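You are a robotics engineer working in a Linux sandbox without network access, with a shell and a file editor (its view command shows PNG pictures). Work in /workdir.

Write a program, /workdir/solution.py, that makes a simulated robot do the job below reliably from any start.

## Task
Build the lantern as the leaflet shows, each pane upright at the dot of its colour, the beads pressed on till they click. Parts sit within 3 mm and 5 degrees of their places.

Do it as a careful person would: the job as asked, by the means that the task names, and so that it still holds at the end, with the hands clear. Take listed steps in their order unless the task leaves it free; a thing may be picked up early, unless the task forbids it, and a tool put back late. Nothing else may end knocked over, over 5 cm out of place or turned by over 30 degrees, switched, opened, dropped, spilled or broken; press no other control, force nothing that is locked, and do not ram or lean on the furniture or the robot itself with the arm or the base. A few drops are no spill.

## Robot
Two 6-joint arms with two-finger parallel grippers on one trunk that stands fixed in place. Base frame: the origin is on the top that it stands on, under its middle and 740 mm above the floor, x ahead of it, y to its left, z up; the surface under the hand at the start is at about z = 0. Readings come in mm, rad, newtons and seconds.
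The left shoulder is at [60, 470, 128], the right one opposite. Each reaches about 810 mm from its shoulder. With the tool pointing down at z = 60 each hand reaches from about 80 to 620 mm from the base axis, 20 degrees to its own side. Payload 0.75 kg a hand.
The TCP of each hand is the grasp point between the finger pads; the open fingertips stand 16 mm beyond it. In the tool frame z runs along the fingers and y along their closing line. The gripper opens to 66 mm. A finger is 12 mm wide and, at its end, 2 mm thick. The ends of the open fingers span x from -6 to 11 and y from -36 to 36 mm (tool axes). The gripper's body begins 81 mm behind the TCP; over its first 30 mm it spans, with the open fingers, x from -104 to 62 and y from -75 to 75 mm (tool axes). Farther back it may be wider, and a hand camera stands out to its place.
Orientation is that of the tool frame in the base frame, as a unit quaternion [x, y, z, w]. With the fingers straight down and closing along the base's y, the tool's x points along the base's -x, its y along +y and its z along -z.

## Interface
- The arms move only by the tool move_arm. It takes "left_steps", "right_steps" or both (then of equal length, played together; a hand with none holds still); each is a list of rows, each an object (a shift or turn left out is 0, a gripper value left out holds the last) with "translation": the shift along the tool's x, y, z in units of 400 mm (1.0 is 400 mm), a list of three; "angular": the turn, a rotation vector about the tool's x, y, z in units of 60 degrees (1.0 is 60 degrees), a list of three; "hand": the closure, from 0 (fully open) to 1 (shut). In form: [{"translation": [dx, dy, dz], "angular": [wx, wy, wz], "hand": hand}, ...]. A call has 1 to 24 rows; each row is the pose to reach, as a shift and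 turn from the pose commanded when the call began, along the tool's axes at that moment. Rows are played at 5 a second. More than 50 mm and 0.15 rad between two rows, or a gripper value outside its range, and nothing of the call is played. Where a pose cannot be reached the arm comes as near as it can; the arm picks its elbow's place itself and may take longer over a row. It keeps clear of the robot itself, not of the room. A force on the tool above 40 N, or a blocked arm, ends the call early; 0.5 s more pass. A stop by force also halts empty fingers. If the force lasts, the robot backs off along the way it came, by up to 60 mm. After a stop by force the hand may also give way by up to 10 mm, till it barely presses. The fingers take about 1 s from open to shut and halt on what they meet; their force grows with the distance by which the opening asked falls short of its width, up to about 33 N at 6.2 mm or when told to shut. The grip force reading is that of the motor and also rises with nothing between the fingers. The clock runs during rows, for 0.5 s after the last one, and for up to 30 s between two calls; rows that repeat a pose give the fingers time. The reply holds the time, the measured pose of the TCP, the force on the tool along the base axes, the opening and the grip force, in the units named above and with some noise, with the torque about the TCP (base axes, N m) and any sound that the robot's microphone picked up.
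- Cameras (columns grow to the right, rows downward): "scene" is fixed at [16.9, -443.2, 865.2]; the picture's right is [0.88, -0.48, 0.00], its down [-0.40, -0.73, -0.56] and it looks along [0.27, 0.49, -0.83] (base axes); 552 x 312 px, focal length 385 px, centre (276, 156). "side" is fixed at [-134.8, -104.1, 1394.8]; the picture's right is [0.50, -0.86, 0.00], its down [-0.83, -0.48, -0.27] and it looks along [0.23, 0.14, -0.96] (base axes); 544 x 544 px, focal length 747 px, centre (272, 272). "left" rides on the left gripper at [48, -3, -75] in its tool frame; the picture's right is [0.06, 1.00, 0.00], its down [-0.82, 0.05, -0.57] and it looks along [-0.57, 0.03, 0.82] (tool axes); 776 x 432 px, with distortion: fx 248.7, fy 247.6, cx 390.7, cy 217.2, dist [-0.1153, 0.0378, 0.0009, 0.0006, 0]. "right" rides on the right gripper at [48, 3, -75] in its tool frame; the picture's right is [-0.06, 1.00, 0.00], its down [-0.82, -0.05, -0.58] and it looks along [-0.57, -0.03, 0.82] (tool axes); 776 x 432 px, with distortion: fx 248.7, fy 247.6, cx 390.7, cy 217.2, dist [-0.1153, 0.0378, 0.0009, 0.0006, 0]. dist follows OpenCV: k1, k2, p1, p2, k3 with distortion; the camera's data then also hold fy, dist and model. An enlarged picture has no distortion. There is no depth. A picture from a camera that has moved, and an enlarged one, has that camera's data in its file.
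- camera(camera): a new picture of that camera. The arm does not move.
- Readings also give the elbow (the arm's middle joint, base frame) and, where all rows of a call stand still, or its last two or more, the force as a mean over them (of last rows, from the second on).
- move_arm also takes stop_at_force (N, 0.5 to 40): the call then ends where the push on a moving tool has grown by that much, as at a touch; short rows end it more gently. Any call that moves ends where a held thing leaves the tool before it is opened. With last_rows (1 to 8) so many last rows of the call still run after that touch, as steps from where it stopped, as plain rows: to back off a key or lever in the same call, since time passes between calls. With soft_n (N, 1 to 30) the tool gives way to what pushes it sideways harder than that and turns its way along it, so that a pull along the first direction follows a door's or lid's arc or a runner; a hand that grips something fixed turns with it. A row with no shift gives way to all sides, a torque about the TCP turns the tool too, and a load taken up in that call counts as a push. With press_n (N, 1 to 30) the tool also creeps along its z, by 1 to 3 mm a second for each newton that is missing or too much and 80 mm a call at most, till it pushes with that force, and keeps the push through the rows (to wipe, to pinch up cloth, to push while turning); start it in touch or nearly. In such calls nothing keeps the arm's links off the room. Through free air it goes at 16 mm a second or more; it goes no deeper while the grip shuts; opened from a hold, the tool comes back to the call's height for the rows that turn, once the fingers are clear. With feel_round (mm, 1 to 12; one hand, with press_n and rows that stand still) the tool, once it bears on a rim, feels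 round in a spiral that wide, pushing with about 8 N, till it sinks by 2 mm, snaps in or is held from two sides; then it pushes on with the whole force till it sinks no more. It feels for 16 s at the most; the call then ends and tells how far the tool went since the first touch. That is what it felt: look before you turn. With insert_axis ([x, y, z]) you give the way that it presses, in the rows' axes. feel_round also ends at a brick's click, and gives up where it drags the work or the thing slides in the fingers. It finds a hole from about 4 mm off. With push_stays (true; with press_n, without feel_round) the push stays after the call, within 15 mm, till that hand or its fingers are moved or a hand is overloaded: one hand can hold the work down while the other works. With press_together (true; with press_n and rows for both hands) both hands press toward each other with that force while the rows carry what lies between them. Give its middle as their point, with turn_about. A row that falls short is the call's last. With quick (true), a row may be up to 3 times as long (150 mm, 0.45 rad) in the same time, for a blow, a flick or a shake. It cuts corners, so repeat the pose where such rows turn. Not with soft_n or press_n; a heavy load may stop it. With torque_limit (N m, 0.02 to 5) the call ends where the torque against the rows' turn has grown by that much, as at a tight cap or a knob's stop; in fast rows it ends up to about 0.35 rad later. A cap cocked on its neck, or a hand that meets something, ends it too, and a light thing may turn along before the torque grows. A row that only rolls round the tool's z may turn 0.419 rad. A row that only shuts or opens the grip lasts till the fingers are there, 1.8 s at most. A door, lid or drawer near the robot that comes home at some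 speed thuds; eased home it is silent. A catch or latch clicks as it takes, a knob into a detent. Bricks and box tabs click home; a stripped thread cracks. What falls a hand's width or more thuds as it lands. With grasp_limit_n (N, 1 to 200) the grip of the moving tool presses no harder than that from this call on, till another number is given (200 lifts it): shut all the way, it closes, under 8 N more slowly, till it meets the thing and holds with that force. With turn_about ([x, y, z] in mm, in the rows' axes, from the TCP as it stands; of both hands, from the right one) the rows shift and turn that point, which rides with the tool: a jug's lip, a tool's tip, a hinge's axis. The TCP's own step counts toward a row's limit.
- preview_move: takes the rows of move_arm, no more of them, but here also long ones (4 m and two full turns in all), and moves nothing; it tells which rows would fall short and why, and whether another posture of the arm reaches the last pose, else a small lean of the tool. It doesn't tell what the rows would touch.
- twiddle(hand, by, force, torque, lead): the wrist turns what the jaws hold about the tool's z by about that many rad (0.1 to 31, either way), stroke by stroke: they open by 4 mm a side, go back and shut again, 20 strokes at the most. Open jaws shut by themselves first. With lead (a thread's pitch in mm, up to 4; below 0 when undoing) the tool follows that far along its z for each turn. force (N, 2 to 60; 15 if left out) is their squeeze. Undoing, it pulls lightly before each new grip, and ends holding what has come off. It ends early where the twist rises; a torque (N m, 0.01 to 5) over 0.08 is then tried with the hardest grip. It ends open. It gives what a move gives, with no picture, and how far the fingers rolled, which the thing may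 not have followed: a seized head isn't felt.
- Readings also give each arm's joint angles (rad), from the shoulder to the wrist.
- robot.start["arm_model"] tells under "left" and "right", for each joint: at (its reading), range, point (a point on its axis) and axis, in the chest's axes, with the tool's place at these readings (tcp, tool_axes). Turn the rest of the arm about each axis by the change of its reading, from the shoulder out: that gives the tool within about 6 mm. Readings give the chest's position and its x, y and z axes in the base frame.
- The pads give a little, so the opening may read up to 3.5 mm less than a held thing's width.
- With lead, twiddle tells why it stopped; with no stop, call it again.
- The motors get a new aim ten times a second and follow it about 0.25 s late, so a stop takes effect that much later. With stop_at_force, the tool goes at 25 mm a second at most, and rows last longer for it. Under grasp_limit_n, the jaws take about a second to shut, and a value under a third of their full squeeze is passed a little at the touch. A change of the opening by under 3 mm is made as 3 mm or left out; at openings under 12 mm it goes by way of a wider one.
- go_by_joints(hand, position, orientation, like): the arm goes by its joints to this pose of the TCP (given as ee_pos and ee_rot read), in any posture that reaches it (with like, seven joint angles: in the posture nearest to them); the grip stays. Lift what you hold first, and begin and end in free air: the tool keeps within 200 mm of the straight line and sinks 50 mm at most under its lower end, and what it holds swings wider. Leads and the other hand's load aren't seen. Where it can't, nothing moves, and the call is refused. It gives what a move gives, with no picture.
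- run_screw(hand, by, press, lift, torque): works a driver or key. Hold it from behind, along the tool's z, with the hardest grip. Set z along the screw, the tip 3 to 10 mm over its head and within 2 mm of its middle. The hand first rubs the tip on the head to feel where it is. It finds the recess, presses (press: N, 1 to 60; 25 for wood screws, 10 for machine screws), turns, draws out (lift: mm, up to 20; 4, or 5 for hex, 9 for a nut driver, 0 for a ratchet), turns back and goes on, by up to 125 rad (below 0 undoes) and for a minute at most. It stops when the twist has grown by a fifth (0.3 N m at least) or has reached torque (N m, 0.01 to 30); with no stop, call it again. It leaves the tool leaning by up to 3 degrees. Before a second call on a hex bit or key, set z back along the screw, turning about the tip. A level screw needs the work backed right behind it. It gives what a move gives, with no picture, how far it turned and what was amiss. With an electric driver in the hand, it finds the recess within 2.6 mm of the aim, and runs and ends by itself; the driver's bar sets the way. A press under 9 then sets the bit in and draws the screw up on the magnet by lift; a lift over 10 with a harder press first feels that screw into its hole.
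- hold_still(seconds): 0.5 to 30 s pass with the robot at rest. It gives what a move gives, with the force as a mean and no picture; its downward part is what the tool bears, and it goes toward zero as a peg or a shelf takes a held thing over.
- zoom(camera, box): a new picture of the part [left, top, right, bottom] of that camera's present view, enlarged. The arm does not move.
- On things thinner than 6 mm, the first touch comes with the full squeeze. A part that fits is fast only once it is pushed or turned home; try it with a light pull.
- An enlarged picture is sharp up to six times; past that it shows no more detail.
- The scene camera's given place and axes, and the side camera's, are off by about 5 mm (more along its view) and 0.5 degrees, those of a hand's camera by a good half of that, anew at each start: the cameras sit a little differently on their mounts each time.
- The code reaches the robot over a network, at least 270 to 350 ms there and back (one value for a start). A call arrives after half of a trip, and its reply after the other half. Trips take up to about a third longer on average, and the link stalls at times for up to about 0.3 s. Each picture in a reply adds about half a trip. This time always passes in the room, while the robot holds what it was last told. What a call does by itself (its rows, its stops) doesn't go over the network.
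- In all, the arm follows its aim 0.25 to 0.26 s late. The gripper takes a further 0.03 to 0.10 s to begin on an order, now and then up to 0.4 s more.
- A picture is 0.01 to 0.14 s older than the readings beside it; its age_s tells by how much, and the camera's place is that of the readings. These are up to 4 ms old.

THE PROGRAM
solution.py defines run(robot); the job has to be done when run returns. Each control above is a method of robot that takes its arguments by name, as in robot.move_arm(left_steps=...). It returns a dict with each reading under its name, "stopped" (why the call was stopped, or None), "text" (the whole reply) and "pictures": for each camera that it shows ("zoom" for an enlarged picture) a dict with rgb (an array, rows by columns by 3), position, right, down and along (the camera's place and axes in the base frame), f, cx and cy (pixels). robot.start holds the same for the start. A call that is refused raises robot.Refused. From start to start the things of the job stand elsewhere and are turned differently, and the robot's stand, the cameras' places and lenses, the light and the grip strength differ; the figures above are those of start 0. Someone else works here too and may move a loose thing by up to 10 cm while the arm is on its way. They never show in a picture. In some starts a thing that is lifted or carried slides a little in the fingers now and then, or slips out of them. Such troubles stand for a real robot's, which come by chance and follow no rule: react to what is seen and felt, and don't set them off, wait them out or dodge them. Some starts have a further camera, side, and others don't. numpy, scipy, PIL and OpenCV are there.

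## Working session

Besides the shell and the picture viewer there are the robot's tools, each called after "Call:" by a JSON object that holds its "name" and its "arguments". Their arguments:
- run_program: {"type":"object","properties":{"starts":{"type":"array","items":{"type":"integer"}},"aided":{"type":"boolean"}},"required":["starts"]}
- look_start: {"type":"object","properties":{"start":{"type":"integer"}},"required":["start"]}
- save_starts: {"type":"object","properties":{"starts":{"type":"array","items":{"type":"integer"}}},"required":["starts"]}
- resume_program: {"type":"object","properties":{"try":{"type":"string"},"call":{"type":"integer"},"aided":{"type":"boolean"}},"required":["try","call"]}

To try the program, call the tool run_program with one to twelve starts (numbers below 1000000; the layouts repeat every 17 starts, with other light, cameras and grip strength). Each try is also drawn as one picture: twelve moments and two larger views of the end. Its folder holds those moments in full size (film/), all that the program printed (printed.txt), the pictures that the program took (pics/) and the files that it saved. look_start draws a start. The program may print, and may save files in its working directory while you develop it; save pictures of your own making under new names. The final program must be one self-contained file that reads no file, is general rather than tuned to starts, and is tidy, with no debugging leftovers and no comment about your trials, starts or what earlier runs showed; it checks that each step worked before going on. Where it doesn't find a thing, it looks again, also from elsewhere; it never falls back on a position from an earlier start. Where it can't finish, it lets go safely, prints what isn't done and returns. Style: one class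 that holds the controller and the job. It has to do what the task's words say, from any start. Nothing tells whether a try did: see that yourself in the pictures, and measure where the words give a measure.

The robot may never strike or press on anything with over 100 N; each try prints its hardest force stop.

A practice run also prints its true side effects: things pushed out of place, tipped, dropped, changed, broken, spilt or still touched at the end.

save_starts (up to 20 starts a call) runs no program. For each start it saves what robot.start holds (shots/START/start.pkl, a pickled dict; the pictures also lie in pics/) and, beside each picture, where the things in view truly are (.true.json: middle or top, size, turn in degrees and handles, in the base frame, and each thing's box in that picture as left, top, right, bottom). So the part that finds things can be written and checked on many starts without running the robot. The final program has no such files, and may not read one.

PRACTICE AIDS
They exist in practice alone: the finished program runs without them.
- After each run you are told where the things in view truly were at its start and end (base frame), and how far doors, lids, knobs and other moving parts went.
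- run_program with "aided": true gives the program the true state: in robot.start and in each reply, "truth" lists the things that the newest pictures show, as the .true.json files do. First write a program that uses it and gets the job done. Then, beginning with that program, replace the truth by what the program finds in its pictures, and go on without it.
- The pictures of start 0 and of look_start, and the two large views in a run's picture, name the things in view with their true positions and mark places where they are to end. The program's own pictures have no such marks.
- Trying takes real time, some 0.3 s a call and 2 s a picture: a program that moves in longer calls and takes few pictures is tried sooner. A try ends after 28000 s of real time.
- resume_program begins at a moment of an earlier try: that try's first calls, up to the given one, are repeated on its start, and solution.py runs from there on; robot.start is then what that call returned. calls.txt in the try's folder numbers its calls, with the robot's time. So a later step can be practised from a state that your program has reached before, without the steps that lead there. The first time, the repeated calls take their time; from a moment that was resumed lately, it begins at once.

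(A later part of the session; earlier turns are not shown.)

```bash
cd /workdir; sed -n 330,680p src/f_job.py
```

```text
                return few[0]
        raise RuntimeError(f"the {hand} camera finds no place to look from")

    def go_best(self, hand, angles, merits, tries=3):
        """Takes an arm to the best of these postures that it can get to, and returns that."""
        best = angles[self.best_free(hand, angles, merits)]
        try:
            self.travel(hand, best, None if self.load(hand) else OPEN)
        except RuntimeError:
            if tries == 1 or self.reply["stopped"]:
                raise
            return self.go_best(hand, angles, merits - 9 * (span(angles, best) < 120), tries - 1)
        return best

    def locate(self, thing, views, play, least=0.3):
        """Fits a thing to some views. If it isn't there, it stays as it was and False is returned."""
        before, scene = thing.local, [t for t in self.scene if t is not thing] + [thing]
        gain, shares = fit(views, loose(thing, play), scene, (1, 0.33))
        if len(views) > 1:
            shares = refine(views, [loose(thing, play / 3)] + [loose(view, VIEW_PLAY) for view in views], scene)
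        share, count = shares[id(thing)]
        if gain < 0.2 or share < least or count < 15:
            thing.local = before
        return thing.local is not before

    # ------------------------------------------------------------ getting to know the table

    def look_over(self, hand, wide=0.0):
        """Pictures of a hand's side of the table from high above."""
        side, shots = np.sign(self.arms[hand].root[1, 3]), []
        for x, y in ((400, 420), (130, 230), (380, 30)):
            points = oblong(60, 60, 0, np.array([x, side * y]) + self.rng.uniform(-wide, wide, 2))
            angles, sights, shown = self.viewpoints(hand, points, (50, 65, 80), (470, 540), range(-180, 180, 30), aside=12)
            self.go_best(hand, angles, shown - sights[:, 2] + self.rng.uniform(0, wide / 300, len(shown)))
            shots.append(self.snap(hand))
        self.park(hand)
        return shots

    def find_base(self, shots):
        """The base's rough pose, from the picture that shows it best."""
        found = []
        for view in map(self.view, shots):
            base = new_thing("base", base_shape(), next(likely_places([view], base_shape(), {}, [])))
            gain, shares = fit([view], loose(base, FLAT * play_of(10, 7)), [base], (1, 0.4))
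            share, count = shares[id(base)]
            found.append((gain * share * min(count, 100), base))
        return max(found, key=lambda pair: pair[0])[1]

    def sight_base(self, hand, sightings, shots, colours):
        """Looks at the base from several sides, for the arm's errors and the colours of the dots."""
        base, play = self.base, play_of(6, 3.2)
        points = corners(base)
        angles, _, shown = self.viewpoints(hand, points, (30, 42, 55, 70, 82), (300, 360, 430, 520), ignore=base)
        far = np.linalg.norm(tool_pose(self.arms[hand], angles)[:, :3, 3] - points.mean(axis=0), axis=1)
        visited, misses = [self.angles(hand)], 0
        while len(visited) < 9 and misses < 3:
            novelty = np.min([np.linalg.norm((angles - old) * (2, 1.5, 1.5, 1, 1, 0.5), axis=1) for old in visited], axis=0)
            visited.append(self.go_best(hand, angles, np.minimum(novelty, 1.5) + 3 * shown - far / 500))
            shot = self.snap(hand, points + 0.35 * (points - points.mean(axis=0)))
            view = self.view(shot)
            for scale in (1, np.array([1, 1, 1, 0.3, 0.3, 0.5])):
                seek([view], loose(view, play * scale), [base], things=[base])
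            if refine([view], [loose(view, 2 * play)], [base], [base])[id(base)][0] < 0.55:
                misses += 1
                continue
            sightings.append((hand, shot.angles[hand], inv(view.pose) @ base.local))
            dots = project(view, apply(base.local, circle(DOT_OUT, DECK, count=4)))
            colours += [sample(colour_map(view, colour), dots[None])[0] for colour in PANE_COLOURS]
            if len(visited) % 4 == 2:
                shots.append(self.snap(hand))
        self.park(hand)

    def calibrate(self, shots):
        """Finds the base, and from it how the arms truly stand. Returns whether that worked."""
        self.base = self.find_base(shots)
        self.scene, sightings, colours = [self.base], [], np.zeros((4, 4))
        for hand in HANDS:
            self.sight_base(hand, sightings, shots, colours)
        for _ in range(2):
            if min(sum(hand == seen[0] for seen in sightings) for hand in HANDS) < 5:
                return False
            errors, pose, misses = solve_errors(self.nominal, sightings, self.base.local)
            sightings = [seen for seen, miss in zip(sightings, misses) if miss < 1.5]
        for hand in HANDS:
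            self.drives[hand].goal = self.drives[hand].goal + errors[hand][:6] - self.arms[hand].offsets
            self.arms[hand] = corrected_arm(self.nominal[hand], errors[hand])
        self.base.local = pose
        order = max(itertools.permutations(range(4)), key=lambda dots: colours[range(4), dots].sum())
        self.dots = dict(zip(PANE_COLOURS, order))
        return True

    def try_out(self, kind, pose, views):
        """A thing fitted to the views from a rough pose, with how much it looks like its kind."""
        thing = new_thing(kind, SHAPES[kind](), pose)
        play = FLAT * play_of(4 + thing.shape.boxes[0, 1, 0] / 20, 8 if thing.shape.symmetry < 24 else 0)
        gain, shares = fit(views, loose(thing, play), self.scene + [thing], (1, 0.5))
        share, points = shares[id(thing)]
        thing.likeness = gain * share * points / (points + 40)
        return thing

    def find(self, kind, count, views, known):
        """Adds to the scene what looks like this kind of thing, till that many clearly do."""
        found = []
        for pose in itertools.islice(likely_places(views, SHAPES[kind](), known, self.scene), 2 * count + 3):
            starts = [pose @ turn(Z, angle * DEG) for angle in ((0, 30, 60) if kind == "post" else (0,))]
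            thing = max((self.try_out(kind, start, views) for start in starts), key=lambda t: t.likeness)
            apart = min(np.linalg.norm((pose_of(t) - thing.local)[:2, 3]) for t in self.scene if t.parent not in HANDS)
            if thing.likeness > 0.08 and apart > 17:
                self.scene.append(thing)
                found.append(thing)
            if sum(t.likeness > 0.22 for t in found) >= count:
                break
        return found

    def find_panes(self, block, colours, views):
        """Adds the panes of these colours that stand in the block."""
        fits = {}
        for colour, slot in itertools.product(colours, SLOTS):
            pane = new_thing("pane", pane_shape(colour), shift(slot, 0, 6) @ turn(Z, QUARTER), block)
            pane.colour, pane.likeness = colour, seek(views, loose(pane, PANE_PLAY), [block, pane])
            fits[colour, slot] = pane
        choices = [[fits[pair] for pair in zip(colours, slots)] for slots in itertools.permutations(SLOTS, len(colours))]
        self.scene += [pane for pane in max(choices, key=lambda panes: sum(p.likeness for p in panes)) if pane.likeness > 0.12]

    def take_stock(self, views):
        """Finds what stands on the table. Returns whether all parts are there."""
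        self.scene = [t for t in self.scene if rides_on(t, self.base) or t.parent in HANDS]
        taken, known = [t.colour or t.kind for t in self.scene], {}
        for kind, count in STOCK.items():
            if count > taken.count(kind):
                found = self.find(kind, count - taken.count(kind), views, known)
                if kind == "block" and found:
                    self.find_panes(max(found, key=lambda t: t.likeness), [c for c in PANE_COLOURS if c not in taken], views)
        names = [t.colour or t.kind for t in self.scene]
        return all(names.count(name) >= STOCK.get(name, 1) for name in PANE_COLOURS + ("roof", "post", "light", "bead"))

    def follow_base(self, views):
        """Finds the base again, with what is on it, wherever it has got to."""
        base, built = self.base, [t for t in self.scene if rides_on(t, self.base)]
        signs = [(weight / (2 if t.kind == "post" else 1), colour, apply(inv(base.local) @ pose_of(t), points))
                 for t in built for weight, colour, points in t.shape.signs if weight > 0 or t.kind in ("base", "roof")]
        places = likely_places(views, SimpleNamespace(signs=signs, symmetry=4, boxes=base.shape.boxes), {}, [])
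        before, found = base.local, []
        for base.local in [before] + list(itertools.islice(places, 3)):
            found.append((fit(views, loose(base, FLAT * play_of(8, 6)), built, (1, 0.35))[0], base.local))
        poses = max(found, key=lambda pair: pair[0])[1] @ turn(Z, np.arange(4) * QUARTER)
        dots = circle(DOT_OUT, DECK, count=4)
        merits = [0.1 * np.trace(inv(before) @ pose)
                  + sum(sample(colour_map(view, colour), project(view, apply(pose, dots[[side]]))[None]).item() / 255
                        for view in views for colour, side in self.dots.items()) for pose in poses]
        base.local = poses[np.argmax(merits)]

    def look_round(self, wide):
        """Pictures of the whole table."""
        for hand in HANDS:
            self.park(hand)
        return [self.snap("scene")] + [shot for hand in HANDS for shot in self.look_over(hand, wide)]

    def settle_views(self, shots):
        """The views of some pictures. The fixed camera's is the first, and is set right by the base."""
        views = [self.view(shot) for shot in shots]
        seek(views[:1], loose(views[0], play_of(6, 0.5)), self.scene, things=[self.base])
        return views

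    def look_again(self):
        """Finds everything anew, from other places each time, till no part is missing."""
        shots = []
        for wide in (30, 70, 110):
            shots = self.look_round(wide) + shots[1:7]
            self.follow_base([self.view(shot) for shot in shots[1:]])
            if self.take_stock(self.settle_views(shots)):
                return

    def survey(self):
        """Gets to know the arms and the table."""
        for hand in HANDS:
            self.play(hand, np.linspace(self.angles(hand), self.angles(hand) + (0, 0.3, 0, 0, 0, 0), 8))
        for wide in (0, 60, 120):
            shots = self.look_round(wide)
            if self.calibrate(shots):
                break
        else:
            raise RuntimeError("the base wasn't seen well enough")
        if not self.take_stock(self.settle_views(shots)):
            self.look_again()
        self.floor = 0.0
        self.table = np.float32([pose_of(t)[:2, 3] for t in self.scene if t.likeness > 0.22] + [arm.root[:2, 3] for arm in self.arms.values()])

    # ------------------------------------------------------------ choosing grips

    def hold_costs(self, hand, thing, pose, grips, rise, gap, wanted=True):
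        """What it costs a hand to hold a thing at a pose, for each way round and each grip. It is
        infinite where the hand can't move in along its fingers or carry the thing up by rise. A
        single grip is one that is made already, and needs less to spare."""
        tools = pose @ ways_round(thing.kind)[:, None] @ grips
        angles = arm_angles(self.arms[hand], np.stack([tools, tools @ shift(z=-BACK), shift(z=rise) @ tools]))
        spare, margin = comfort(self.arms[hand], angles).min(axis=0), 1.0 if len(grips) > 1 else 0.1
        fine = self.allowed(hand, angles, 0.04 * margin).all(axis=0) & (np.abs(angles - angles[0]).max(axis=(0, 3)) < 1) & wanted
        costs = np.full(fine.shape, np.inf)
        if fine.any():
            obstacles = self.obstacles(hand, thing, other_arm=False)
            room = np.min([self.clearance(hand, stage[fine], gap, obstacles) for stage in angles[:2]], axis=0)
            cost = (7 / np.maximum(room, 3)) ** 2 + 0.12 / np.maximum(spare[fine], 0.04) + np.abs(angles[0, fine, 3]) / 4
            costs[fine] = np.where(room > 2 * margin, cost, np.inf)
        return costs

    def seat_costs(self, hand, thing, seat, grips, wanted=True):
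        pose = shift(z=LOOSE[thing.kind] * (0.5 if len(grips) > 1 else 1)) @ self.base.local @ seat
        return self.hold_costs(hand, thing, pose, grips, HOVER - pose[2, 3], GRIPS[thing.hold].width + 14, wanted)

    def rise(self, thing):
        """How far a thing must go straight up to come free."""
        return HOVER - thing.local[2, 3] if thing.parent is self.base else LIFT

    def table_costs(self, hand, thing, pose, grips, wanted=True):
        return self.hold_costs(hand, thing, pose, grips, self.rise(thing), GRIPS[thing.hold].opening, wanted)

    def free_spots(self, thing):
        """Poses on the table with room for a thing, those that suit both arms best first."""
        spots = np.array(list(itertools.product(range(60, 460, 20), range(-300, 301, 20))), float)
        spots = spots[[cv2.pointPolygonTest(cv2.convexHull(self.table), spot, False) >= 0 for spot in spots]]
        cloud = self.obstacles(HANDS[0], thing, other_arm=False)[0][0].data
        room = cKDTree(cloud[cloud[:, 2] < 150, :2]).query(spots)[0] - np.linalg.norm(thing.shape.boxes[0, 1, :2])
        far = np.max([np.linalg.norm(spots - arm.root[:2, 3], axis=1) for arm in self.arms.values()], axis=0)
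        merits = np.where(room > 14, np.minimum(room, 70) - far / 2.5, -np.inf)
        while np.isfinite(merits.max()):
            spot = spots[merits.argmax()]
            merits[np.linalg.norm(spots - spot, axis=1) < 45] = -np.inf
            for angle in (0, 25, -25) if thing.shape.symmetry < 24 else (0,):
                yield shift(*spot) @ turn(Z, angle * DEG)

    def relays(self, hand, thing, grips, costs, ends):
        """Ways to go on by setting a thing down, for either hand to take it anew."""
        new_grips = grip_poses(thing.hold)[0]
        for spot in itertools.islice(self.free_spots(thing), 24):
            put = costs + self.table_costs(hand, thing, spot, grips, np.isfinite(costs)).min(axis=0)
            if np.isfinite(put.min()):
                on = min((self.table_costs(taker, thing, spot, new_grips, np.isfinite(end)) + end).min() for taker, end in ends.items())
                if np.isfinite(on):
                    yield SimpleNamespace(cost=put.min() + on + 6, grip=put.argmin(), spot=spot, taking=None)

    def handovers(self, hand, thing, grips, costs, ends):
        """Ways to go on by passing a pane to the other hand in the air."""
        taker, gap = OTHER[hand], GRIPS["pane"].opening
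        new_grips = (ways_round("pane")[:, None] @ grip_poses("pane")[0]).reshape(-1, 4, 4)
        sums = costs[:, None] + np.tile(ends[taker], 2)
        x, y, z, yaw, roll = (part.ravel() for part in np.meshgrid(
            (180, 260, 340), (-120, 0, 120), (220, 290), np.arange(0, 360, 20) * DEG, np.arange(-40, 41, 20) * DEG))
        spots = shift(x, y, z) @ turn(Z, yaw) @ turn(Y, roll)
        body = link_points(gap)[2]
        tree, bulky = cKDTree(body), body[:, 2] < -40
        for pair in np.argsort(sums, axis=None)[:np.isfinite(sums).sum()]:
            give, take = np.unravel_index(pair, sums.shape)
            apart = tree.query(apply(inv(grips[give]) @ new_grips[take], body))[0]
            if apart.min() < 12 or apart[bulky].min() < 35:
                continue
            angles = {h: arm_angles(self.arms[h], np.stack([spots @ grip, spots @ grip @ shift(z=-BACK)]))
                      for h, grip in ((hand, grips[give]), (taker, new_grips[take]))}
            spare = np.min([np.minimum(comfort(self.arms[h], a), 0.6) - np.abs(a[..., 3]) / 10 for h, a in angles.items()], axis=(0, 1))
            for i in np.argsort(-spare)[:min(4, np.sum(spare > 0.05))]:
                room = min(self.clearance(h, a[:, i], gap, self.obstacles(h, thing, other_arm=False)).min() for h, a in angles.items())
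                if room > ROOM:
                    yield SimpleNamespace(cost=sums[give, take] + 0.3 / spare[i] + 20 / apart.min() + 6, grip=give, spot=spots[i], taking=new_grips[take])
                    break

    def way_on(self, hand, thing, grips, costs, seat):
        """Which of these grips, at these costs so far, gets a thing to its seat best. The answer
        holds the spot where the thing changes grip on its way, if it must."""
        direct = costs + self.seat_costs(hand, thing, seat, grips, np.isfinite(costs)).min(axis=0)
        ways = [SimpleNamespace(cost=direct.min() + 30 * (thing.misses > 1), grip=direct.argmin(), spot=None)]
        if ways[0].cost > 12 and np.isfinite(costs.min()):
            new_grips, extras = grip_poses(thing.hold)
            ends = {taker: extras + self.seat_costs(taker, thing, seat, new_grips).min(axis=0) for taker in HANDS}
            ways += itertools.islice((self.handovers if thing.kind == "pane" else self.relays)(hand, thing, grips, costs, ends), 4)
        return min(ways, key=lambda way: way.cost)

    def choose(self, things, seat):
        """The thing, the hand and the grip to begin with."""
        grips, extras = grip_poses(things[0].hold)
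        ends = {hand: self.seat_costs(hand, things[0], seat, grips).min(axis=0) for hand in HANDS}
        starts = [(thing, hand, extras + self.table_costs(hand, thing, pose_of(thing), grips)) for thing in things for hand in HANDS]
        starts.sort(key=lambda start: min((start[2] + ends[start[1]]).min(), start[2].min() + 12))
        for thing, hand, costs in starts:
            way = self.way_on(hand, thing, grips, costs.min(axis=0), seat)
            if np.isfinite(way.cost):
                return thing, hand, ways_round(thing.kind)[costs[:, way.grip].argmin()] @ grips[way.grip]
        if things[0].hold == "light":
            things[0].hold = "flame"
            return self.choose(things[:1], seat)
        raise RuntimeError(f"no hand can bring a {things[0].kind} to its place")

    def steps(self):
        """What goes where on the base, in the leaflet's order."""
        rods = np.array(CORNERS) * PITCH
        steps = [("light", None, shift(z=DECK))] + [("post", None, shift(*rod, DECK)) for rod in rods]
        steps += [("pane", colour, turn(Z, self.dots[colour] * QUARTER) @ shift(PITCH, 0, DECK) @ turn(Z, QUARTER)) for colour in PANE_COLOURS]
        steps += [("roof", None, shift(z=POST_TOP))] + [("bead", None, shift(*rod, ROOF_TOP)) for rod in rods]
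        return [SimpleNamespace(kind=kind, colour=colour, seat=seat, thing=None, hand=None) for kind, colour, seat in steps]

    # ------------------------------------------------------------ taking and setting down

    def go_to(self, hand, pose, gap=None):
        self.travel(hand, arm_angles(self.arms[hand], pose), gap)

    def holds(self, hand, thing):
        return -4.5 < self.gap(hand) - GRIPS[thing.hold].width < 3 and self.gap(hand) > 0.6

    def close_on(self, hand, thing, grip):
        """Moves in along the fingers and shuts them on a thing."""
        pose = pose_of(thing, self.tools())
        there = self.settle(hand, pose @ grip @ shift(z=-28), 2.5, 2) and self.settle(hand, pose @ grip, 1.2, 4)
        if there:
            self.set_gap(hand, 0)
        if not (there and self.holds(hand, thing)):
            self.set_gap(hand, GRIPS[thing.hold].opening)
            self.slide(hand, self.tool(hand) @ shift(z=-BACK))
            raise RuntimeError(f"the fingers missed the {thing.kind}")
        thing.parent, thing.local, thing.misses = hand, inv(self.tool(hand)) @ pose, 0
        thing.local[1, 3] = 0.0
        thing.gripped = thing.local

    def take(self, hand, thing, grip):
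        """Picks a thing up from the table, the block or the base."""
        self.park(OTHER[hand])
        self.set_gap(hand, GRIPS[thing.hold].opening)
        self.go_to(hand, pose_of(thing) @ grip @ shift(z=-BACK))
        stand, rise = thing.parent or thing, self.rise(thing)
        views = [self.look(hand, np.vstack([corners(stand), corners(thing)]) + self.rng.normal(0, 8, (16, 3)))]
        if stand is self.base:
            found = self.measure(thing, views, (1, 0.4))
        else:
            stand.local = shift(z=-stand.local[2, 3]) @ stand.local
            found = self.locate(stand, views, np.array([3, 3, 0.6, 0, 0, 5 * DEG * (stand.shape.symmetry < 24)]))
            found |= stand is not thing and self.locate(thing, views, PANE_PLAY * (1, 0.3, 0, 0, 1, 0))
        if not found:
            raise RuntimeError(f"the {thing.kind} isn't where it was")
        self.close_on(hand, thing, grip)
        self.slide(hand, shift(z=rise) @ self.tool(hand))

    def let_go(self, hand, parent):
        """Opens the fingers a little and draws them back. The load then rides on parent."""
        thing, tool = self.load(hand), self.tool(hand)
        thing.local = (inv(pose_of(parent)) if parent else np.eye(4)) @ tool @ thing.local
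        thing.parent = parent
        self.set_gap(hand, GRIPS[thing.hold].width + 14)
        self.slide(hand, tool @ shift(z=-BACK))

    def watch(self, hand, thing, points, along=None):
        """Views of a thing and of these points: from a hand's own camera, and from the other hand's
        in two directions. That one then stays, looking along a line if one is given."""
        watcher, outer = OTHER[hand], corners(thing, self.tools())
```

```bash
cd /workdir; sed -n 680,1010p src/f_job.py
```

```text
        watcher, outer = OTHER[hand], corners(thing, self.tools())
        shown = np.vstack([points, outer] + [outer + part * (outer.mean(axis=0) - outer) for part in (0.35, 0.65)])
        angles, sights, share = self.viewpoints(watcher, shown, (20, 30, 42), (260, 340, 430, 520), (-60, -30, 0, 30, 60))
        far = np.linalg.norm(tool_pose(self.arms[watcher], angles)[:, :3, 3] - shown.mean(axis=0), axis=1)
        merits, level = 3 * share - far / 1500 + self.rng.uniform(0, 0.4 * thing.misses, len(far)), unit(sights[:, :2])
        crossing = 1.2 * np.abs(level[:, None, 0] * level[:, 1] - level[:, None, 1] * level[:, 0])
        extras = 0.7 * (merits + crossing).max(axis=1, initial=0) if along is None else 1.5 * np.minimum(np.abs(level @ along[:2]), 0.93)
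        self.go_best(watcher, angles, merits + crossing[self.best_free(watcher, angles, merits + extras)])
        views = [self.look(watcher, shown)]
        self.go_best(watcher, angles, merits + extras)
        return views + [self.look(watcher, shown), self.look(hand, shown)]

    def measure(self, thing, views, widths, doubt=1.0):
        """Fits a part, the hand that holds it and the base to some views, after searches of these
        widths. With less than full doubt, the part is held closer to what is known of its grip.
        Returns whether the part and the base were found."""
        hand, scene, before = thing.parent, self.scene, [t.local for t in self.scene]
        own = [view for view in views if view.camera == hand]
        base, part, wrists = loose(self.base, FLAT * play_of(2, 1.5)), loose(thing, play_of(2, 1.5)), []
        eyes = [loose(view, VIEW_PLAY) for view in views if view.camera != hand]
        if own:
            arm = self.arms[hand]
            angles = arm_angles(arm, own[0].tools[hand])
            usual, now = tool_pose(arm, np.array([angles + arm.usual - arm.offsets, angles])) @ shift(z=-WRIST)
            wrists = [loose(hand, play_of(1, 0.5), inv(usual) @ now)]
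            turns = np.array([1.5, 3, 1.5]) * DEG * (0.3 if thing.kind == "bead" else 1)
            part = loose(thing, np.r_[2.5, 1, 2.5, turns] * doubt, thing.local @ inv(thing.gripped))
        for width in widths:
            seek(views, base, scene, width)
            for eye in eyes:
                seek([eye.subject], eye, scene, width, [self.base])
            for wrist in wrists:
                seek(own, part, scene, width / doubt)
                seek(views, wrist, scene, width, [self.base, thing])
            seek(views, part, scene, width / doubt)
        posts = [loose(t, np.eye(6)[5] * 2 * DEG, shift(*-t.local[:3, 3]) @ t.local)
                 for t in scene if t.seated and t.kind == "post" and t is not thing]
        shares = refine(views, [part, base] + eyes + wrists + posts, scene, firm=0.25)
        built = np.array([shares[id(t)] for t in scene if rides_on(t, self.base)])
        if shares[id(thing)][0] < LEAST[thing.kind] or built[:, 0] @ built[:, 1] <= 0.4 * built[:, 1].sum():
            for other, local in zip(scene, before):
                other.local = local
            return False
        if own:
            self.correct(hand, arm_angles(arm, own[0].tools[hand]) - angles)
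            thing.gripped = thing.local if doubt == 1 else thing.gripped
        return True

    def marks(self):
        """Points that show where the base is."""
        return apply(self.base.local, np.vstack([oblong(PITCH, PITCH, ROD_TIP), oblong(50, 50, DECK)]))

    def mouth(self, seat, thing):
        """Points round the place where a part enters its seat."""
        return apply(self.base.local @ seat, oblong(*thing.shape.boxes[0, 1, :2], ENTRY[thing.kind] + 2))

    def line_up(self, hand, seat):
        """Brings a hand's load over its seat and measures both. Returns the seat, turned as suits."""
        thing = self.load(hand)
        grip = inv(thing.local)
        seat = seat @ ways_round(thing.kind)[self.seat_costs(hand, thing, seat, grip[None])[:, 0].argmin()]
        hover = shift(z=HOVER - seat[2, 3]) @ self.base.local @ seat @ grip
        if not span(arm_angles(self.arms[hand], hover), self.angles(hand)) < 30:
            self.park(OTHER[hand])
            self.go_to(hand, hover)
        along = (self.base.local @ seat)[:3, 0] if thing.kind == "pane" else None
        views = self.watch(hand, thing, np.vstack([self.marks()] + 2 * [self.mouth(seat, thing)]), along)
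        if not (self.measure(thing, views, (1, 0.4)) or self.measure(thing, views, (3, 1, 0.4))):
            thing.misses += 1
            raise RuntimeError(f"the {thing.kind} or the base isn't where it should be")
        return seat

    def groove_line(self, seat):
        """How a pane's seat is off its place for the way that its posts have turned on their rods."""
        posts = [t.local for t in self.scene if t.seated and t.kind == "post"]
        offsets = []
        for side in (-1, 1):
            post = min(posts, key=lambda pose: np.linalg.norm(pose[:3, 3] - apply(seat, (side * PITCH, 0, 0))))
            offsets.append(-side * 9.7 * np.clip(post[1, 0], -0.07, 0.07))
        return shift(y=np.mean(offsets)) @ turn(Z, (offsets[1] - offsets[0]) / 65)

    def over(self, hand, seat, height):
        """The tool's pose that puts its load so high above a seat."""
        thing = self.load(hand)
        seat = seat @ self.groove_line(seat) if thing.kind == "pane" else seat
        return shift(z=height) @ self.base.local @ seat @ inv(thing.local)

    def look_close(self, hand, seat):
        """Measures a hand's load and its seat anew, from where the cameras are. Returns whether it could."""
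        thing = self.load(hand)
        shown = np.vstack(self.mouth(seat, thing) + skin([box(16, 16, -25, 30)], 99)[:, None])
        views = [self.look(OTHER[hand], shown), self.look(hand, np.vstack([corners(self.base), corners(thing, self.tools())]))]
        return self.measure(thing, views, (0.5,), 0.25) or self.measure(thing, views, (1.5, 0.5))

    def poise(self, hand, seat, height):
        """Lowers a load to a height above its seat till it stands true there. Each time it first
        swings a little aside, so that the joints come the same way and miss by the same. Returns
        whether nothing stopped it."""
        thing, pose = self.load(hand), self.over(hand, seat, height)
        marks = apply(thing.local, oblong(*thing.shape.boxes[0, 1, :2] / 2, 0))
        path = arm_angles(self.arms[hand], shift(z=np.array([6, 7, 7, 6, 4, 2, 0, 0])) @ pose)
        path[1:3] += (0.005, 0, 0, 0.005, 0, 0.008)
        for count in range(6):
            if not self.play(hand, path):
                return False
            miss = np.linalg.norm(apply(self.tool(hand) - pose, marks) * (1, 1, 0.4), axis=1).max()
            self.note(hand, seat, f"poise {miss:.1f}")
            if miss < 0.6 + 0.12 * count:
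                break
            self.make_up(hand, pose, 0.8 if miss > 2.5 else 0.35)
        return True

    def sink(self, hand, pose, foot, end, most, stride):
        """Lowers the tool by strides to a height above a pose, or till something snaps. Where it
        sticks, it pushes straight down at its point foot, harder each time, with so many N at most.
        Returns the height that it got to."""
        arm, drive, snaps, force = self.arms[hand], self.drives[hand], self.snaps, 0
        height = self.tool(hand)[2, 3] - pose[2, 3]
        while height > end + 1.2 and force <= most and self.snaps == snaps:
            aim = height - 1.5 if force else max(height - stride, end - 1.5)
            drive.goal = arm_angles(arm, shift(z=height) @ pose)
            going = self.slide(hand, shift(z=aim) @ pose, min(stride / 3, 2.5), force * push_lead(arm, drive.goal, foot))
            before, height = height, self.tool(hand)[2, 3] - pose[2, 3]
            self.note(hand, pose, f"sink {aim:.1f} {force}", foot)
            if not going:
                return height
            if abs(height - aim) < 2.5:
                self.make_up(hand, shift(z=height) @ pose, 0.3)
            force = 0 if height < before - min(stride / 2 + force / 10, 3) else force + 5
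        self.play(hand, [arm_angles(arm, shift(z=height) @ pose)] * 2)
        return height

    def lower(self, hand, seat, end, most, stride=4):
        return self.sink(hand, self.over(hand, seat, 0), self.load(hand).local[:3, 3], end, most, stride)

    def enter(self, hand, seat):
        """Gets a load started into its seat, by light touches in and round its middle. Returns
        whether it is."""
        thing, snaps, phase = self.load(hand), self.snaps, self.rng.uniform(0, 2 * np.pi)
        entry = ENTRY[thing.kind]
        inside = entry - min(3.5, 0.45 * entry)
        self.slide(hand, self.over(hand, seat, entry + 10), 4)
        for count in range(5):
            aim = seat @ shift(*apply(turn(Z, phase + count * QUARTER), (1.3 * (count > 0), 0, 0)))
            if not (self.look_close(hand, seat) and self.poise(hand, aim, entry + 2.5)):
                return False
            if self.lower(hand, aim, max(entry - 6, 0), 10 if thing.kind == "bead" else 5) < inside or self.snaps > snaps:
                if self.snaps > snaps or not self.look_close(hand, seat):
                    return self.snaps > snaps
                x, y, z = apply(self.tool(hand) - self.over(hand, seat, 0), thing.local[:3, 3])
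                if z < inside + 0.5 and np.hypot(x, y) < 4:
                    return True
            self.slide(hand, self.over(hand, aim, entry + 8), 3)
        return False

    def insert(self, hand, step):
        """Puts a hand's load into its seat and lets go, or else lifts it out again."""
        thing, seat = self.load(hand), self.line_up(hand, step.seat)
        step.snaps = self.snaps
        there = self.enter(hand, seat)
        if there and thing.kind != "bead":
            height = self.lower(hand, seat, 1.0, 15, 12)
            there = height < LOOSE[thing.kind] and self.lower(hand, seat, min(height, 2) - 2, 0) < LOOSE[thing.kind]
        elif there and self.snaps == step.snaps:
            self.lower(hand, seat, -5.5, 30)
        if there:
            step.thing, step.hand, step.seat, thing.seated = thing, hand, seat, True
            self.let_go(hand, self.base)
        else:
            thing.misses += 1
            self.slide(hand, self.over(hand, seat, HOVER - seat[2, 3]), 4)

    def press_top(self, hand, bead):
        """Presses a bead that sits on its rod with the shut fingers, which lean as when they held it."""
        pose, tips = pose_of(bead) @ inv(bead.gripped), np.array([(x, bead.gripped[1, 3], 16) for x in (-4, 5)])
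        tip = tips[apply(pose, tips)[:, 2].argmin()]
        pose = shift(*apply(pose_of(bead), (0, 0, 18)) - apply(pose, tip)) @ pose
        self.set_gap(hand, 0)
        self.go_to(hand, shift(z=35) @ pose)
        if self.settle(hand, shift(z=6) @ pose, 1.5, 4):
            self.sink(hand, pose, tip, -12, 35, 4)
        self.slide(hand, shift(z=35) @ pose)

    def inspect(self, step):
        """Finds a part that has been let go at its seat, from new places if need be."""
        thing = step.thing
        for attempt in range(3):
            if attempt == 2:
                self.look_again()
            thing.local, points = step.seat, self.marks()
            shown = np.vstack([points, corners(thing)])
            views = self.watch(step.hand, thing, points) if attempt else [self.look(hand, shown) for hand in HANDS]
            if self.measure(thing, views, (1 + attempt, 0.4)):
                return
        self.scene, step.thing = [t for t in self.scene if t is not thing], None
        raise RuntimeError(f"the {thing.kind} isn't seen at its place")

    def check(self, step):
        """Whether a part that has been let go sits right. A bead that hasn't snapped is pressed."""
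        thing = step.thing
        for presses in range(4):
            self.inspect(step)
            middle = thing.shape.boxes[0].mean(axis=0)
            off, lean = apply(thing.local - step.seat, middle), np.linalg.norm(thing.local[:2, 2])
            snapped = thing.kind == "bead" and self.snaps > step.snaps
            self.note(None, None, f"check {off} {lean / DEG:.1f} {snapped}")
            if not snapped and (np.hypot(*off[:2]) > 3 or off[2] > 3 + 3 * (thing.kind == "bead") or lean > 6 * DEG):
                step.thing, thing.seated = None, False
                return False
            if thing.kind != "bead" or snapped or (presses > 1 and off[2] < 1):
                thing.local = shift(*step.seat[:3, 3]) if thing.kind == "post" else step.seat
                return True
            self.press_top(step.hand, thing)
        raise RuntimeError("a bead doesn't snap on")

    def set_down(self, hand, spot):
        """Stands a hand's load on the table."""
        thing = self.load(hand)
        grip = inv(thing.local)
        spot = spot @ ways_round(thing.kind)[self.table_costs(hand, thing, spot, grip[None])[:, 0].argmin()]
        self.park(OTHER[hand])
        self.go_to(hand, shift(z=LIFT) @ spot @ grip)
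        self.slide(hand, shift(z=-2) @ spot @ grip, 4)
        self.let_go(hand, None)
        thing.local = shift(*thing.local[:2, 3]) @ turn(Z, np.arctan2(*thing.local[1::-1, 0]))

    def hand_over(self, hand, spot, taking):
        """Passes a hand's load to the other one."""
        thing, taker = self.load(hand), OTHER[hand]
        self.park(taker)
        self.go_to(hand, spot @ inv(thing.local))
        views = self.watch(hand, thing, np.zeros((0, 3)))
        if not self.locate(thing, views, play_of(2.5, 2.5)):
            raise RuntimeError(f"the {thing.kind} isn't seen in the hand")
        self.set_gap(taker, GRIPS[thing.hold].opening)
        self.go_to(taker, pose_of(thing, self.tools()) @ taking @ shift(z=-BACK))
        self.locate(thing, [self.look(taker, corners(thing, self.tools()))], play_of(1, 0.5))
        self.close_on(taker, thing, taking)
        self.set_gap(hand, GRIPS[thing.hold].opening)
        self.slide(hand, self.tool(hand) @ shift(z=-BACK))

    def fetch(self, step):
        """Picks up a part for a step. Returns the hand that holds it."""
        alike = [t for t in self.scene if t.kind == step.kind and t.colour == step.colour]
        spare = sorted((t for t in alike if not t.seated), key=lambda t: -t.likeness)
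        spare = [t for t in spare if t.parent is self.base] or spare[:STOCK.get(step.kind, 1) - sum(t.seated for t in alike)]
        if not spare:
            raise RuntimeError(f"a {step.kind} is missing")
        thing, hand, grip = self.choose(spare, step.seat)
        self.take(hand, thing, grip)
        return hand

    def advance(self, step):
        """Takes a part one stage nearer to its seat."""
        hand = next((hand for hand in HANDS if self.load(hand)), None) or self.fetch(step)
        thing = self.load(hand)
        if not self.holds(hand, thing):
            raise RuntimeError(f"the {thing.kind} has left the fingers")
        way = self.way_on(hand, thing, inv(thing.local)[None], np.zeros(1), step.seat)
        if not np.isfinite(way.cost):
            raise RuntimeError(f"the {thing.kind} can't be brought to its place as it is held")
        if way.spot is None:
            self.insert(hand, step)
        elif way.taking is None:
            self.set_down(hand, way.spot)
        else:
            self.hand_over(hand, way.spot, way.taking)

    def recover(self):
        """After trouble: forgets what has left the fingers, and looks where everything is."""
        for hand in HANDS:
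            if self.load(hand):
                self.set_gap(hand, 0)
                if not self.holds(hand, self.load(hand)):
                    self.scene = [t for t in self.scene if t.parent != hand]
        self.look_again()

    def do(self, step):
        """Gets one part into its seat and makes sure of it."""
        troubles, lost = 0, False
        for _ in range(16):
            try:
                if lost:
                    self.recover()
                lost = False
                if step.thing is None:
                    self.advance(step)
                if step.thing is not None and self.check(step):
                    return
            except self.troubles as trouble:
                troubles, lost = troubles + 1, True
                if troubles > 6:
                    raise
                print(f"Looking again, as {trouble}.")
        raise RuntimeError(f"the {step.kind} doesn't go into its place")

    def clear(self, hand):
        """Sets down what a hand still holds, and takes the hand away."""
        thing = self.load(hand)
        if thing and self.holds(hand, thing):
            for spot in self.free_spots(thing):
                if np.isfinite(self.table_costs(hand, thing, spot, inv(thing.local)[None]).min()):
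                    self.set_down(hand, spot)
                    break
            else:
                print(f"The {hand} hand finds no room to set the {thing.kind} down.")
        self.park(hand)

    def build(self):
        """Does the whole job, or as much of it as can be done."""
        left = None
        try:
            self.survey()
            left = self.steps()
            while left:
                self.do(left[0])
                left.pop(0)
            print("The lantern is built.")
        except self.troubles as trouble:
            parts = ", ".join(" ".join(filter(None, (step.colour, step.kind))) for step in left) if left else "all parts"
            print(f"Stopped, as {trouble}. Not fitted: {parts}.")
        for hand in sorted(HANDS, key=lambda hand: self.load(hand) is None):
            try:
                self.clear(hand)
            except self.troubles as trouble:
                print(f"The {hand} hand stays where it is, as {trouble}.")


def run(robot):
    Lantern(robot).build()
```

```bash
cd /workdir; cat dev/replay.py dev/plan.py dev/wrap.py dev/traces.py; cat dev/lg dev/lb; ls runs | tail -15
```

```text
import sys,pickle,glob,time; sys.path[:0]=['/workdir/src','/workdir/dev','/workdir']
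import f_job as M
from f_job import *
from mont import mont
from wrap import where
np.set_printoptions(precision=2,suppress=True,linewidth=200)
W=lambda P:where(M,P)
def state(path):
    L=Lantern.__new__(Lantern); vars(L).update(pickle.load(open(sorted(glob.glob('/workdir/runs/'+path))[-1],'rb'))); return L
def bgr(v,k=120): return np.clip((v.rgb/v.balance if hasattr(v,'rgb') else v.image)*k,0,255).astype(np.uint8)[...,::-1].copy()
def draw(v,things,scene=None,k=120):
    im=bgr(v,k)
    for t in things:
        l=outline(v,t,scene or things,300)
        for (x,y),o in zip(l.pixels,l.outer): cv2.circle(im,(int(x),int(y)),1 if o else 0,(0,255,0) if o else (255,0,255),-1)
    return im
import json,os
def pic(run,n):
    z=[int(l.split()[0]) for l in open(f'/workdir/runs/{run}/calls.txt') if l.strip().endswith('zoom')]
    n=sorted(int(f.split('_')[0]) for f in os.listdir(f'/workdir/runs/{run}/pics') if f.endswith('zoom.json'))[z.index(n)]
    p=json.load(open(f'/workdir/runs/{run}/pics/{n:03d}_zoom.json')); p['rgb']=cv2.imread(f'/workdir/runs/{run}/pics/{n:03d}_zoom.png')[...,::-1].copy(); return p
def shot(L,run,n,cam,angles=None):
    p=pic(run,n); a={h:arm_angles(L.nominal[h],L.reading(h)) for h in HANDS}; a.update(angles or {})
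    a[cam]=arm_angles(L.nominal[cam],camera_pose(p)@inv(L.nominal[cam].camera))
    return SimpleNamespace(camera=cam,picture=p,gaps={h:L.gap(h) for h in HANDS},angles=a)
"""Dry run of the planner on the true layouts."""
import sys,time,re; sys.path.insert(0,'/workdir/dev')
from fake import *
np.set_printoptions(precision=2,suppress=True,linewidth=200)
KIND={'battery tea light':'light','cap bead':'bead','grooved post':'post','lantern base':'base','lantern roof':'roof','slotted block':'block'}
LEAF={0:(564,2,-85),1:(610,-69,-84),2:(617,172,-84),4:(595,-42,-101),6:(632,131,-89),7:(648,-92,-93),8:(646,85,-91),9:(565,35,-89),11:(635,9,-92),12:(550,58,-90),13:(678,22,-90)}
def layout(S,L):
    txt=open('/workdir/truth_all.txt').read().split('--- ')[S+1]
    for m in re.finditer(r'   ([a-z ]+) \[(.*?)\] \[.*?\] (\S+)',txt):
        if m[1] in KIND: x,y,z=eval(m[2]); L.scene.append(new_thing(KIND[m[1]],SHAPES[KIND[m[1]]](),shift(x,y)@turn(Z,float(m[3])*DEG)))
    get=lambda k:[t for t in L.scene if t.kind==k]
    L.base=get('base')[0]; L.dots=dict(yellow=0,blue=1,green=2,red=3)
    for c,x in zip(('green','red','blue','yellow'),SLOTS[::-1]):
        p=new_thing('pane',pane_shape(c),shift(x,0,6)@turn(Z,QUARTER),get('block')[0]); p.colour=c; L.scene.append(p)
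    if S in LEAF: x,y,a=LEAF[S]; L.scene.append(new_thing('leaflet',leaflet_shape(),shift(x,y)@turn(Z,a*DEG)@shift(y=-97)))
    L.floor=0.; L.table=np.float32([pose_of(t)[:2,3] for t in L.scene]+[a.root[:2,3] for a in L.arms.values()])
tilt=lambda g:round(np.degrees(np.arccos(-g[2,2])))
if __name__=='__main__':
  for S in map(int,sys.argv[1:]):
    L=Lantern(Fake(S)); layout(S,L); t0=time.time(); out=[]
    for kind,colour,seat in [(q.kind,q.colour,q.seat) for q in L.steps()]:
        things=[t for t in L.scene if t.kind==kind and t.colour==colour and not t.seated]; s=kind[:2]+':'
        try:
            thing,hand,grip=L.choose(things,seat)
            for _ in range(4):
                way=L.way_on(hand,thing,grip[None],np.zeros(1),seat); s+=f'{hand[0].upper()}{tilt(grip)}'+'f'*(thing.hold=='flame')
                if way.spot is None: s+=f'({way.cost:.0f})'; break
                if way.taking is not None: hand,grip=OTHER[hand],way.taking; s+='~'
                else: thing.local=way.spot; s+='_'; thing,hand,grip=L.choose([thing],seat)
        except RuntimeError as e: s+='FAIL'; thing=things[0]
        thing.parent,thing.local,thing.seated=L.base,seat,True; out.append(s)
    print(S,' '.join(out),f'{time.time()-t0:.0f}s',flush=True)
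"""Development wrapper: logs, overlays, checkpoints."""
import sys,os,pickle,time,traceback,glob; sys.path[:0]=['/workdir/dev','/workdir']
import numpy as np, cv2
np.set_printoptions(precision=2,suppress=True,linewidth=200)
cv2.setNumThreads(1)
class Spy:
    def __init__(s,robot,log): s.r=robot; s.n=0; s.start=robot.start; s.Refused=robot.Refused; s.log=log; s.truth=robot.start.get('truth'); s.t=robot.start.get('time',0)
    def __getattr__(s,name):
        def f(**k):
            s.n+=1
            try: r=getattr(s.r,name)(**k)
            except s.Refused as e: s.log('REFUSED',name,e); raise
            s.t=r.get('time',s.t); s.last=r
            if r.get('truth'): s.truth=r['truth']
            extra=[l for l in r['text'].split('\n') if l and not l.startswith(('time','left_','right_','chest','left joints','right joints','stops so far'))]
            if (name not in('zoom','camera') or 'heard' in r['text']) and (extra or r['stopped']): s.log('  NOTE',name,r['stopped'],extra)
            return r
        return f
def make(M):
    class Dev(M.Lantern):
        def __init__(s,robot,state=None):
            s.logf=open('log.txt','w'); spy=Spy(robot,s.log); s.npic=0; s.t0=time.time()
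            if state: vars(s).update(pickle.load(open(state,'rb'))); s.robot=spy; spy.n=s.calls; s.troubles=(RuntimeError,robot.Refused)
            else: M.Lantern.__init__(s,spy)
        def log(s,*a): print(f'[{s.robot.n} {s.robot.t:.0f}s]',*a,file=s.logf,flush=True)
        def save(s,tag):
            s.calls=s.robot.n; pickle.dump({k:v for k,v in vars(s).items() if k not in('robot','logf','t0','troubles')},open(f'ck_{s.calls:04d}_{tag}.pkl','wb')); s.log('CHECKPOINT',tag,f'real {time.time()-s.t0:.0f} cpu {time.process_time():.0f}')
        def draw(s,views,tag,things=None):
            for v in views:
                im=np.clip(v.rgb/v.balance*120,0,255).astype(np.uint8)[...,::-1].copy()
                for t in things or s.scene:
                    l=M.outline(v,t,s.scene+[x for x in things or [] if not any(x is y for y in s.scene)],250)
                    for (x,y),o in zip(l.pixels,l.outer): cv2.circle(im,(int(x),int(y)),1 if o else 0,(0,255,0) if o else (255,0,255),-1)
                s.npic+=1; cv2.putText(im,f'{s.npic} c{s.robot.n} {tag}',(4,18),0,.6,(0,255,255),2); cv2.imwrite(f'v{s.npic:03d}_{tag}.jpg',im)
    def trace(name,show=lambda s,a,r:'',before=None):
        if not hasattr(M.Lantern,name): return
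        f=getattr(M.Lantern,name)
        def g(s,*a,**k):
            if before: before(s,a)
            try: r=f(s,*a,**k)
            except Exception as e:
                if not getattr(e,'seen',0): e.seen=1; s.log('RAISE in',name,repr(e))
                raise
            x=show(s,a,r)
            if x is not None: s.log(name,x)
            return r
        setattr(Dev,name,g)
    import importlib.util
    exec(open('/workdir/dev/traces.py').read(),dict(M=M,trace=trace,np=np,Dev=Dev,pickle=pickle))
    return Dev
def where(M,P): v=M.untwist(P); return f'({v[0]:.1f} {v[1]:.1f} {v[2]:.1f}|{np.degrees(v[3]):.1f} {np.degrees(v[4]):.1f} {np.degrees(v[5]):.1f})'
from wrap import where
W=lambda P:where(M,P)
def spy(name):
    f=getattr(M,name); f=getattr(f,'orig',f)
    def g(*a,**k): r=f(*a,**k); setattr(M,'last_'+name,r); return r
    g.orig=f; setattr(M,name,g)
for n in('seek','refine','solve_errors'): spy(n)
shares=lambda s:' '.join(f'{t.kind[:2]}{int(100*M.last_refine[id(t)][0])}/{M.last_refine[id(t)][1]}' for t in s.scene if M.last_refine[id(t)][1])
trace('find_base',lambda s,a,r:W(r.local))
trace('calibrate',lambda s,a,r:(pickle.dump(a[0],open('shots.pkl','wb')),f'{r} {W(s.base.local)} {s.dots} {M.last_solve_errors[2] if r else 0}')[1])
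trace('find',lambda s,a,r:a[0]+' '+' '.join(f'{t.likeness:.2f}@{t.local[0,3]:.0f},{t.local[1,3]:.0f}' for t in r))
trace('find_panes',lambda s,a,r:' '.join(f'{t.colour}:{t.likeness:.2f}' for t in s.scene if t.parent is a[0]))
trace('survey',lambda s,a,r:s.save('survey'))
trace('locate',lambda s,a,r:(s.draw(a[1],'locate_'+a[0].kind),f'{a[0].kind} {r} gain {M.last_seek:.2f} {shares(s)} {W(a[0].local)}')[1])
trace('settle',lambda s,a,r:None if r else f'{r} {a[0]} miss {(s.tool(a[0])-a[1])[:3,3]} lead {np.round(s.drives[a[0]].lead*1000)}')
trace('route',lambda s,a,r:None if len(r)<4 else f'{a[0]} {len(r)} legs')
trace('travel',lambda s,a,r:None)
def note(s,hand,seat,tag,foot=None):
    if hand is None: return s.log('  ',tag)
    P=s.load(hand).local if s.load(hand) else M.shift(*foot)@M.inv(M.shift(*-seat[:3,3])@seat); pose=seat if foot is not None else s.over(hand,seat,0)
    P=M.inv(pose@P)@s.tool(hand)@P; s.log('  ',tag,W(P),'F',*np.round(s.reply[hand+'_wrist_force']).astype(int))
Dev.note=note
trace('choose',lambda s,a,r:f'{r[0].kind} {r[1]} at {W(M.pose_of(r[0]))} tilt {np.degrees(np.arccos(-r[2][2,2])):.0f}')
trace('close_on',lambda s,a,r:f'gap {s.gap(a[0])} force {s.reply[a[0]+"_gripper_force"]} {W(a[1].local)}')
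def before_measure(s,a): s._b=(a[0].local.copy(),s.base.local.copy(),s.tools())
wr=lambda s,t:(s.tool(t.parent)-s._b[2][t.parent])[:3,3].round(1) if t.parent in M.HANDS else ''
trace('measure',lambda s,a,r:(s.draw(a[1],'measure_'+a[0].kind),f'{r} part {W(a[0].local@M.inv(s._b[0]))} base {W(M.inv(s._b[1])@s.base.local)} wr {wr(s,a[0])} S{int(100*M.last_refine[id(a[0])][0])} {shares(s)} {[round(float(np.degrees(p.local[1,0])),1) for p in s.scene if p.seated and p.kind=="post"]}')[1],before_measure)
trace('take',lambda s,a,r:s.save('took_'+a[1].kind))
trace('line_up',lambda s,a,r:(setattr(s,'lined',(a[0],r)),s.save('lined'),delattr(s,'lined'))[1])
trace('do',lambda s,a,r:s.save('fit_'+a[0].kind))
trace('check',lambda s,a,r:r)
trace('press_top',lambda s,a,r:'')
trace('enter',lambda s,a,r:r)
trace('clear',lambda s,a,r:None)
trace('hand_over',lambda s,a,r:s.save('handed'))
trace('set_down',lambda s,a,r:s.save('set'))
trace('follow_base',lambda s,a,r:W(s.base.local))
trace('take_stock',lambda s,a,r:(s.draw(a[0],'stock') if not r or s.floor==0 else 0,r)[1])
trace('insert',lambda s,a,r:a[1].thing is not None)
trace('advance',lambda s,a,r:None)
trace('recover',lambda s,a,r:s.save('recovered'),lambda s,a:s.save('trouble'))
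#!/bin/bash
# compact log: lg RUN [grep pattern]
grep -E "${2:-.}" /workdir/runs/$1/log.txt | sed -E 's/^\[([0-9]*) [0-9]*s\]/\1/; s/  */ /g; s/\[ /[/g; s/-0\.0\b/0/g; s/\b0\.0\b/0/g' | cut -c1-${3:-190}
#!/bin/bash
# log of one phase, terse: lb RUN FROM_PATTERN [drop pattern]
/workdir/dev/lg $1 . 400 | awk "/$2/{f=1} f" | grep -v -E "${3:-poise|CHECK}" | sed -E 's/ (ro|pa|po|li|ba)[0-9]+\/[0-9]+//g; s/ \[[-0-9., ]*\]$//; s/NOTE move_arm None//' | cut -c1-${4:-120}
026_start7
027_start9
028_start9
029_start9
030_start9
031_start14
031_start17
031_start19
031_start20
031_start21
031_start22
031_start25
031_start26
031_start28
031_start33
```

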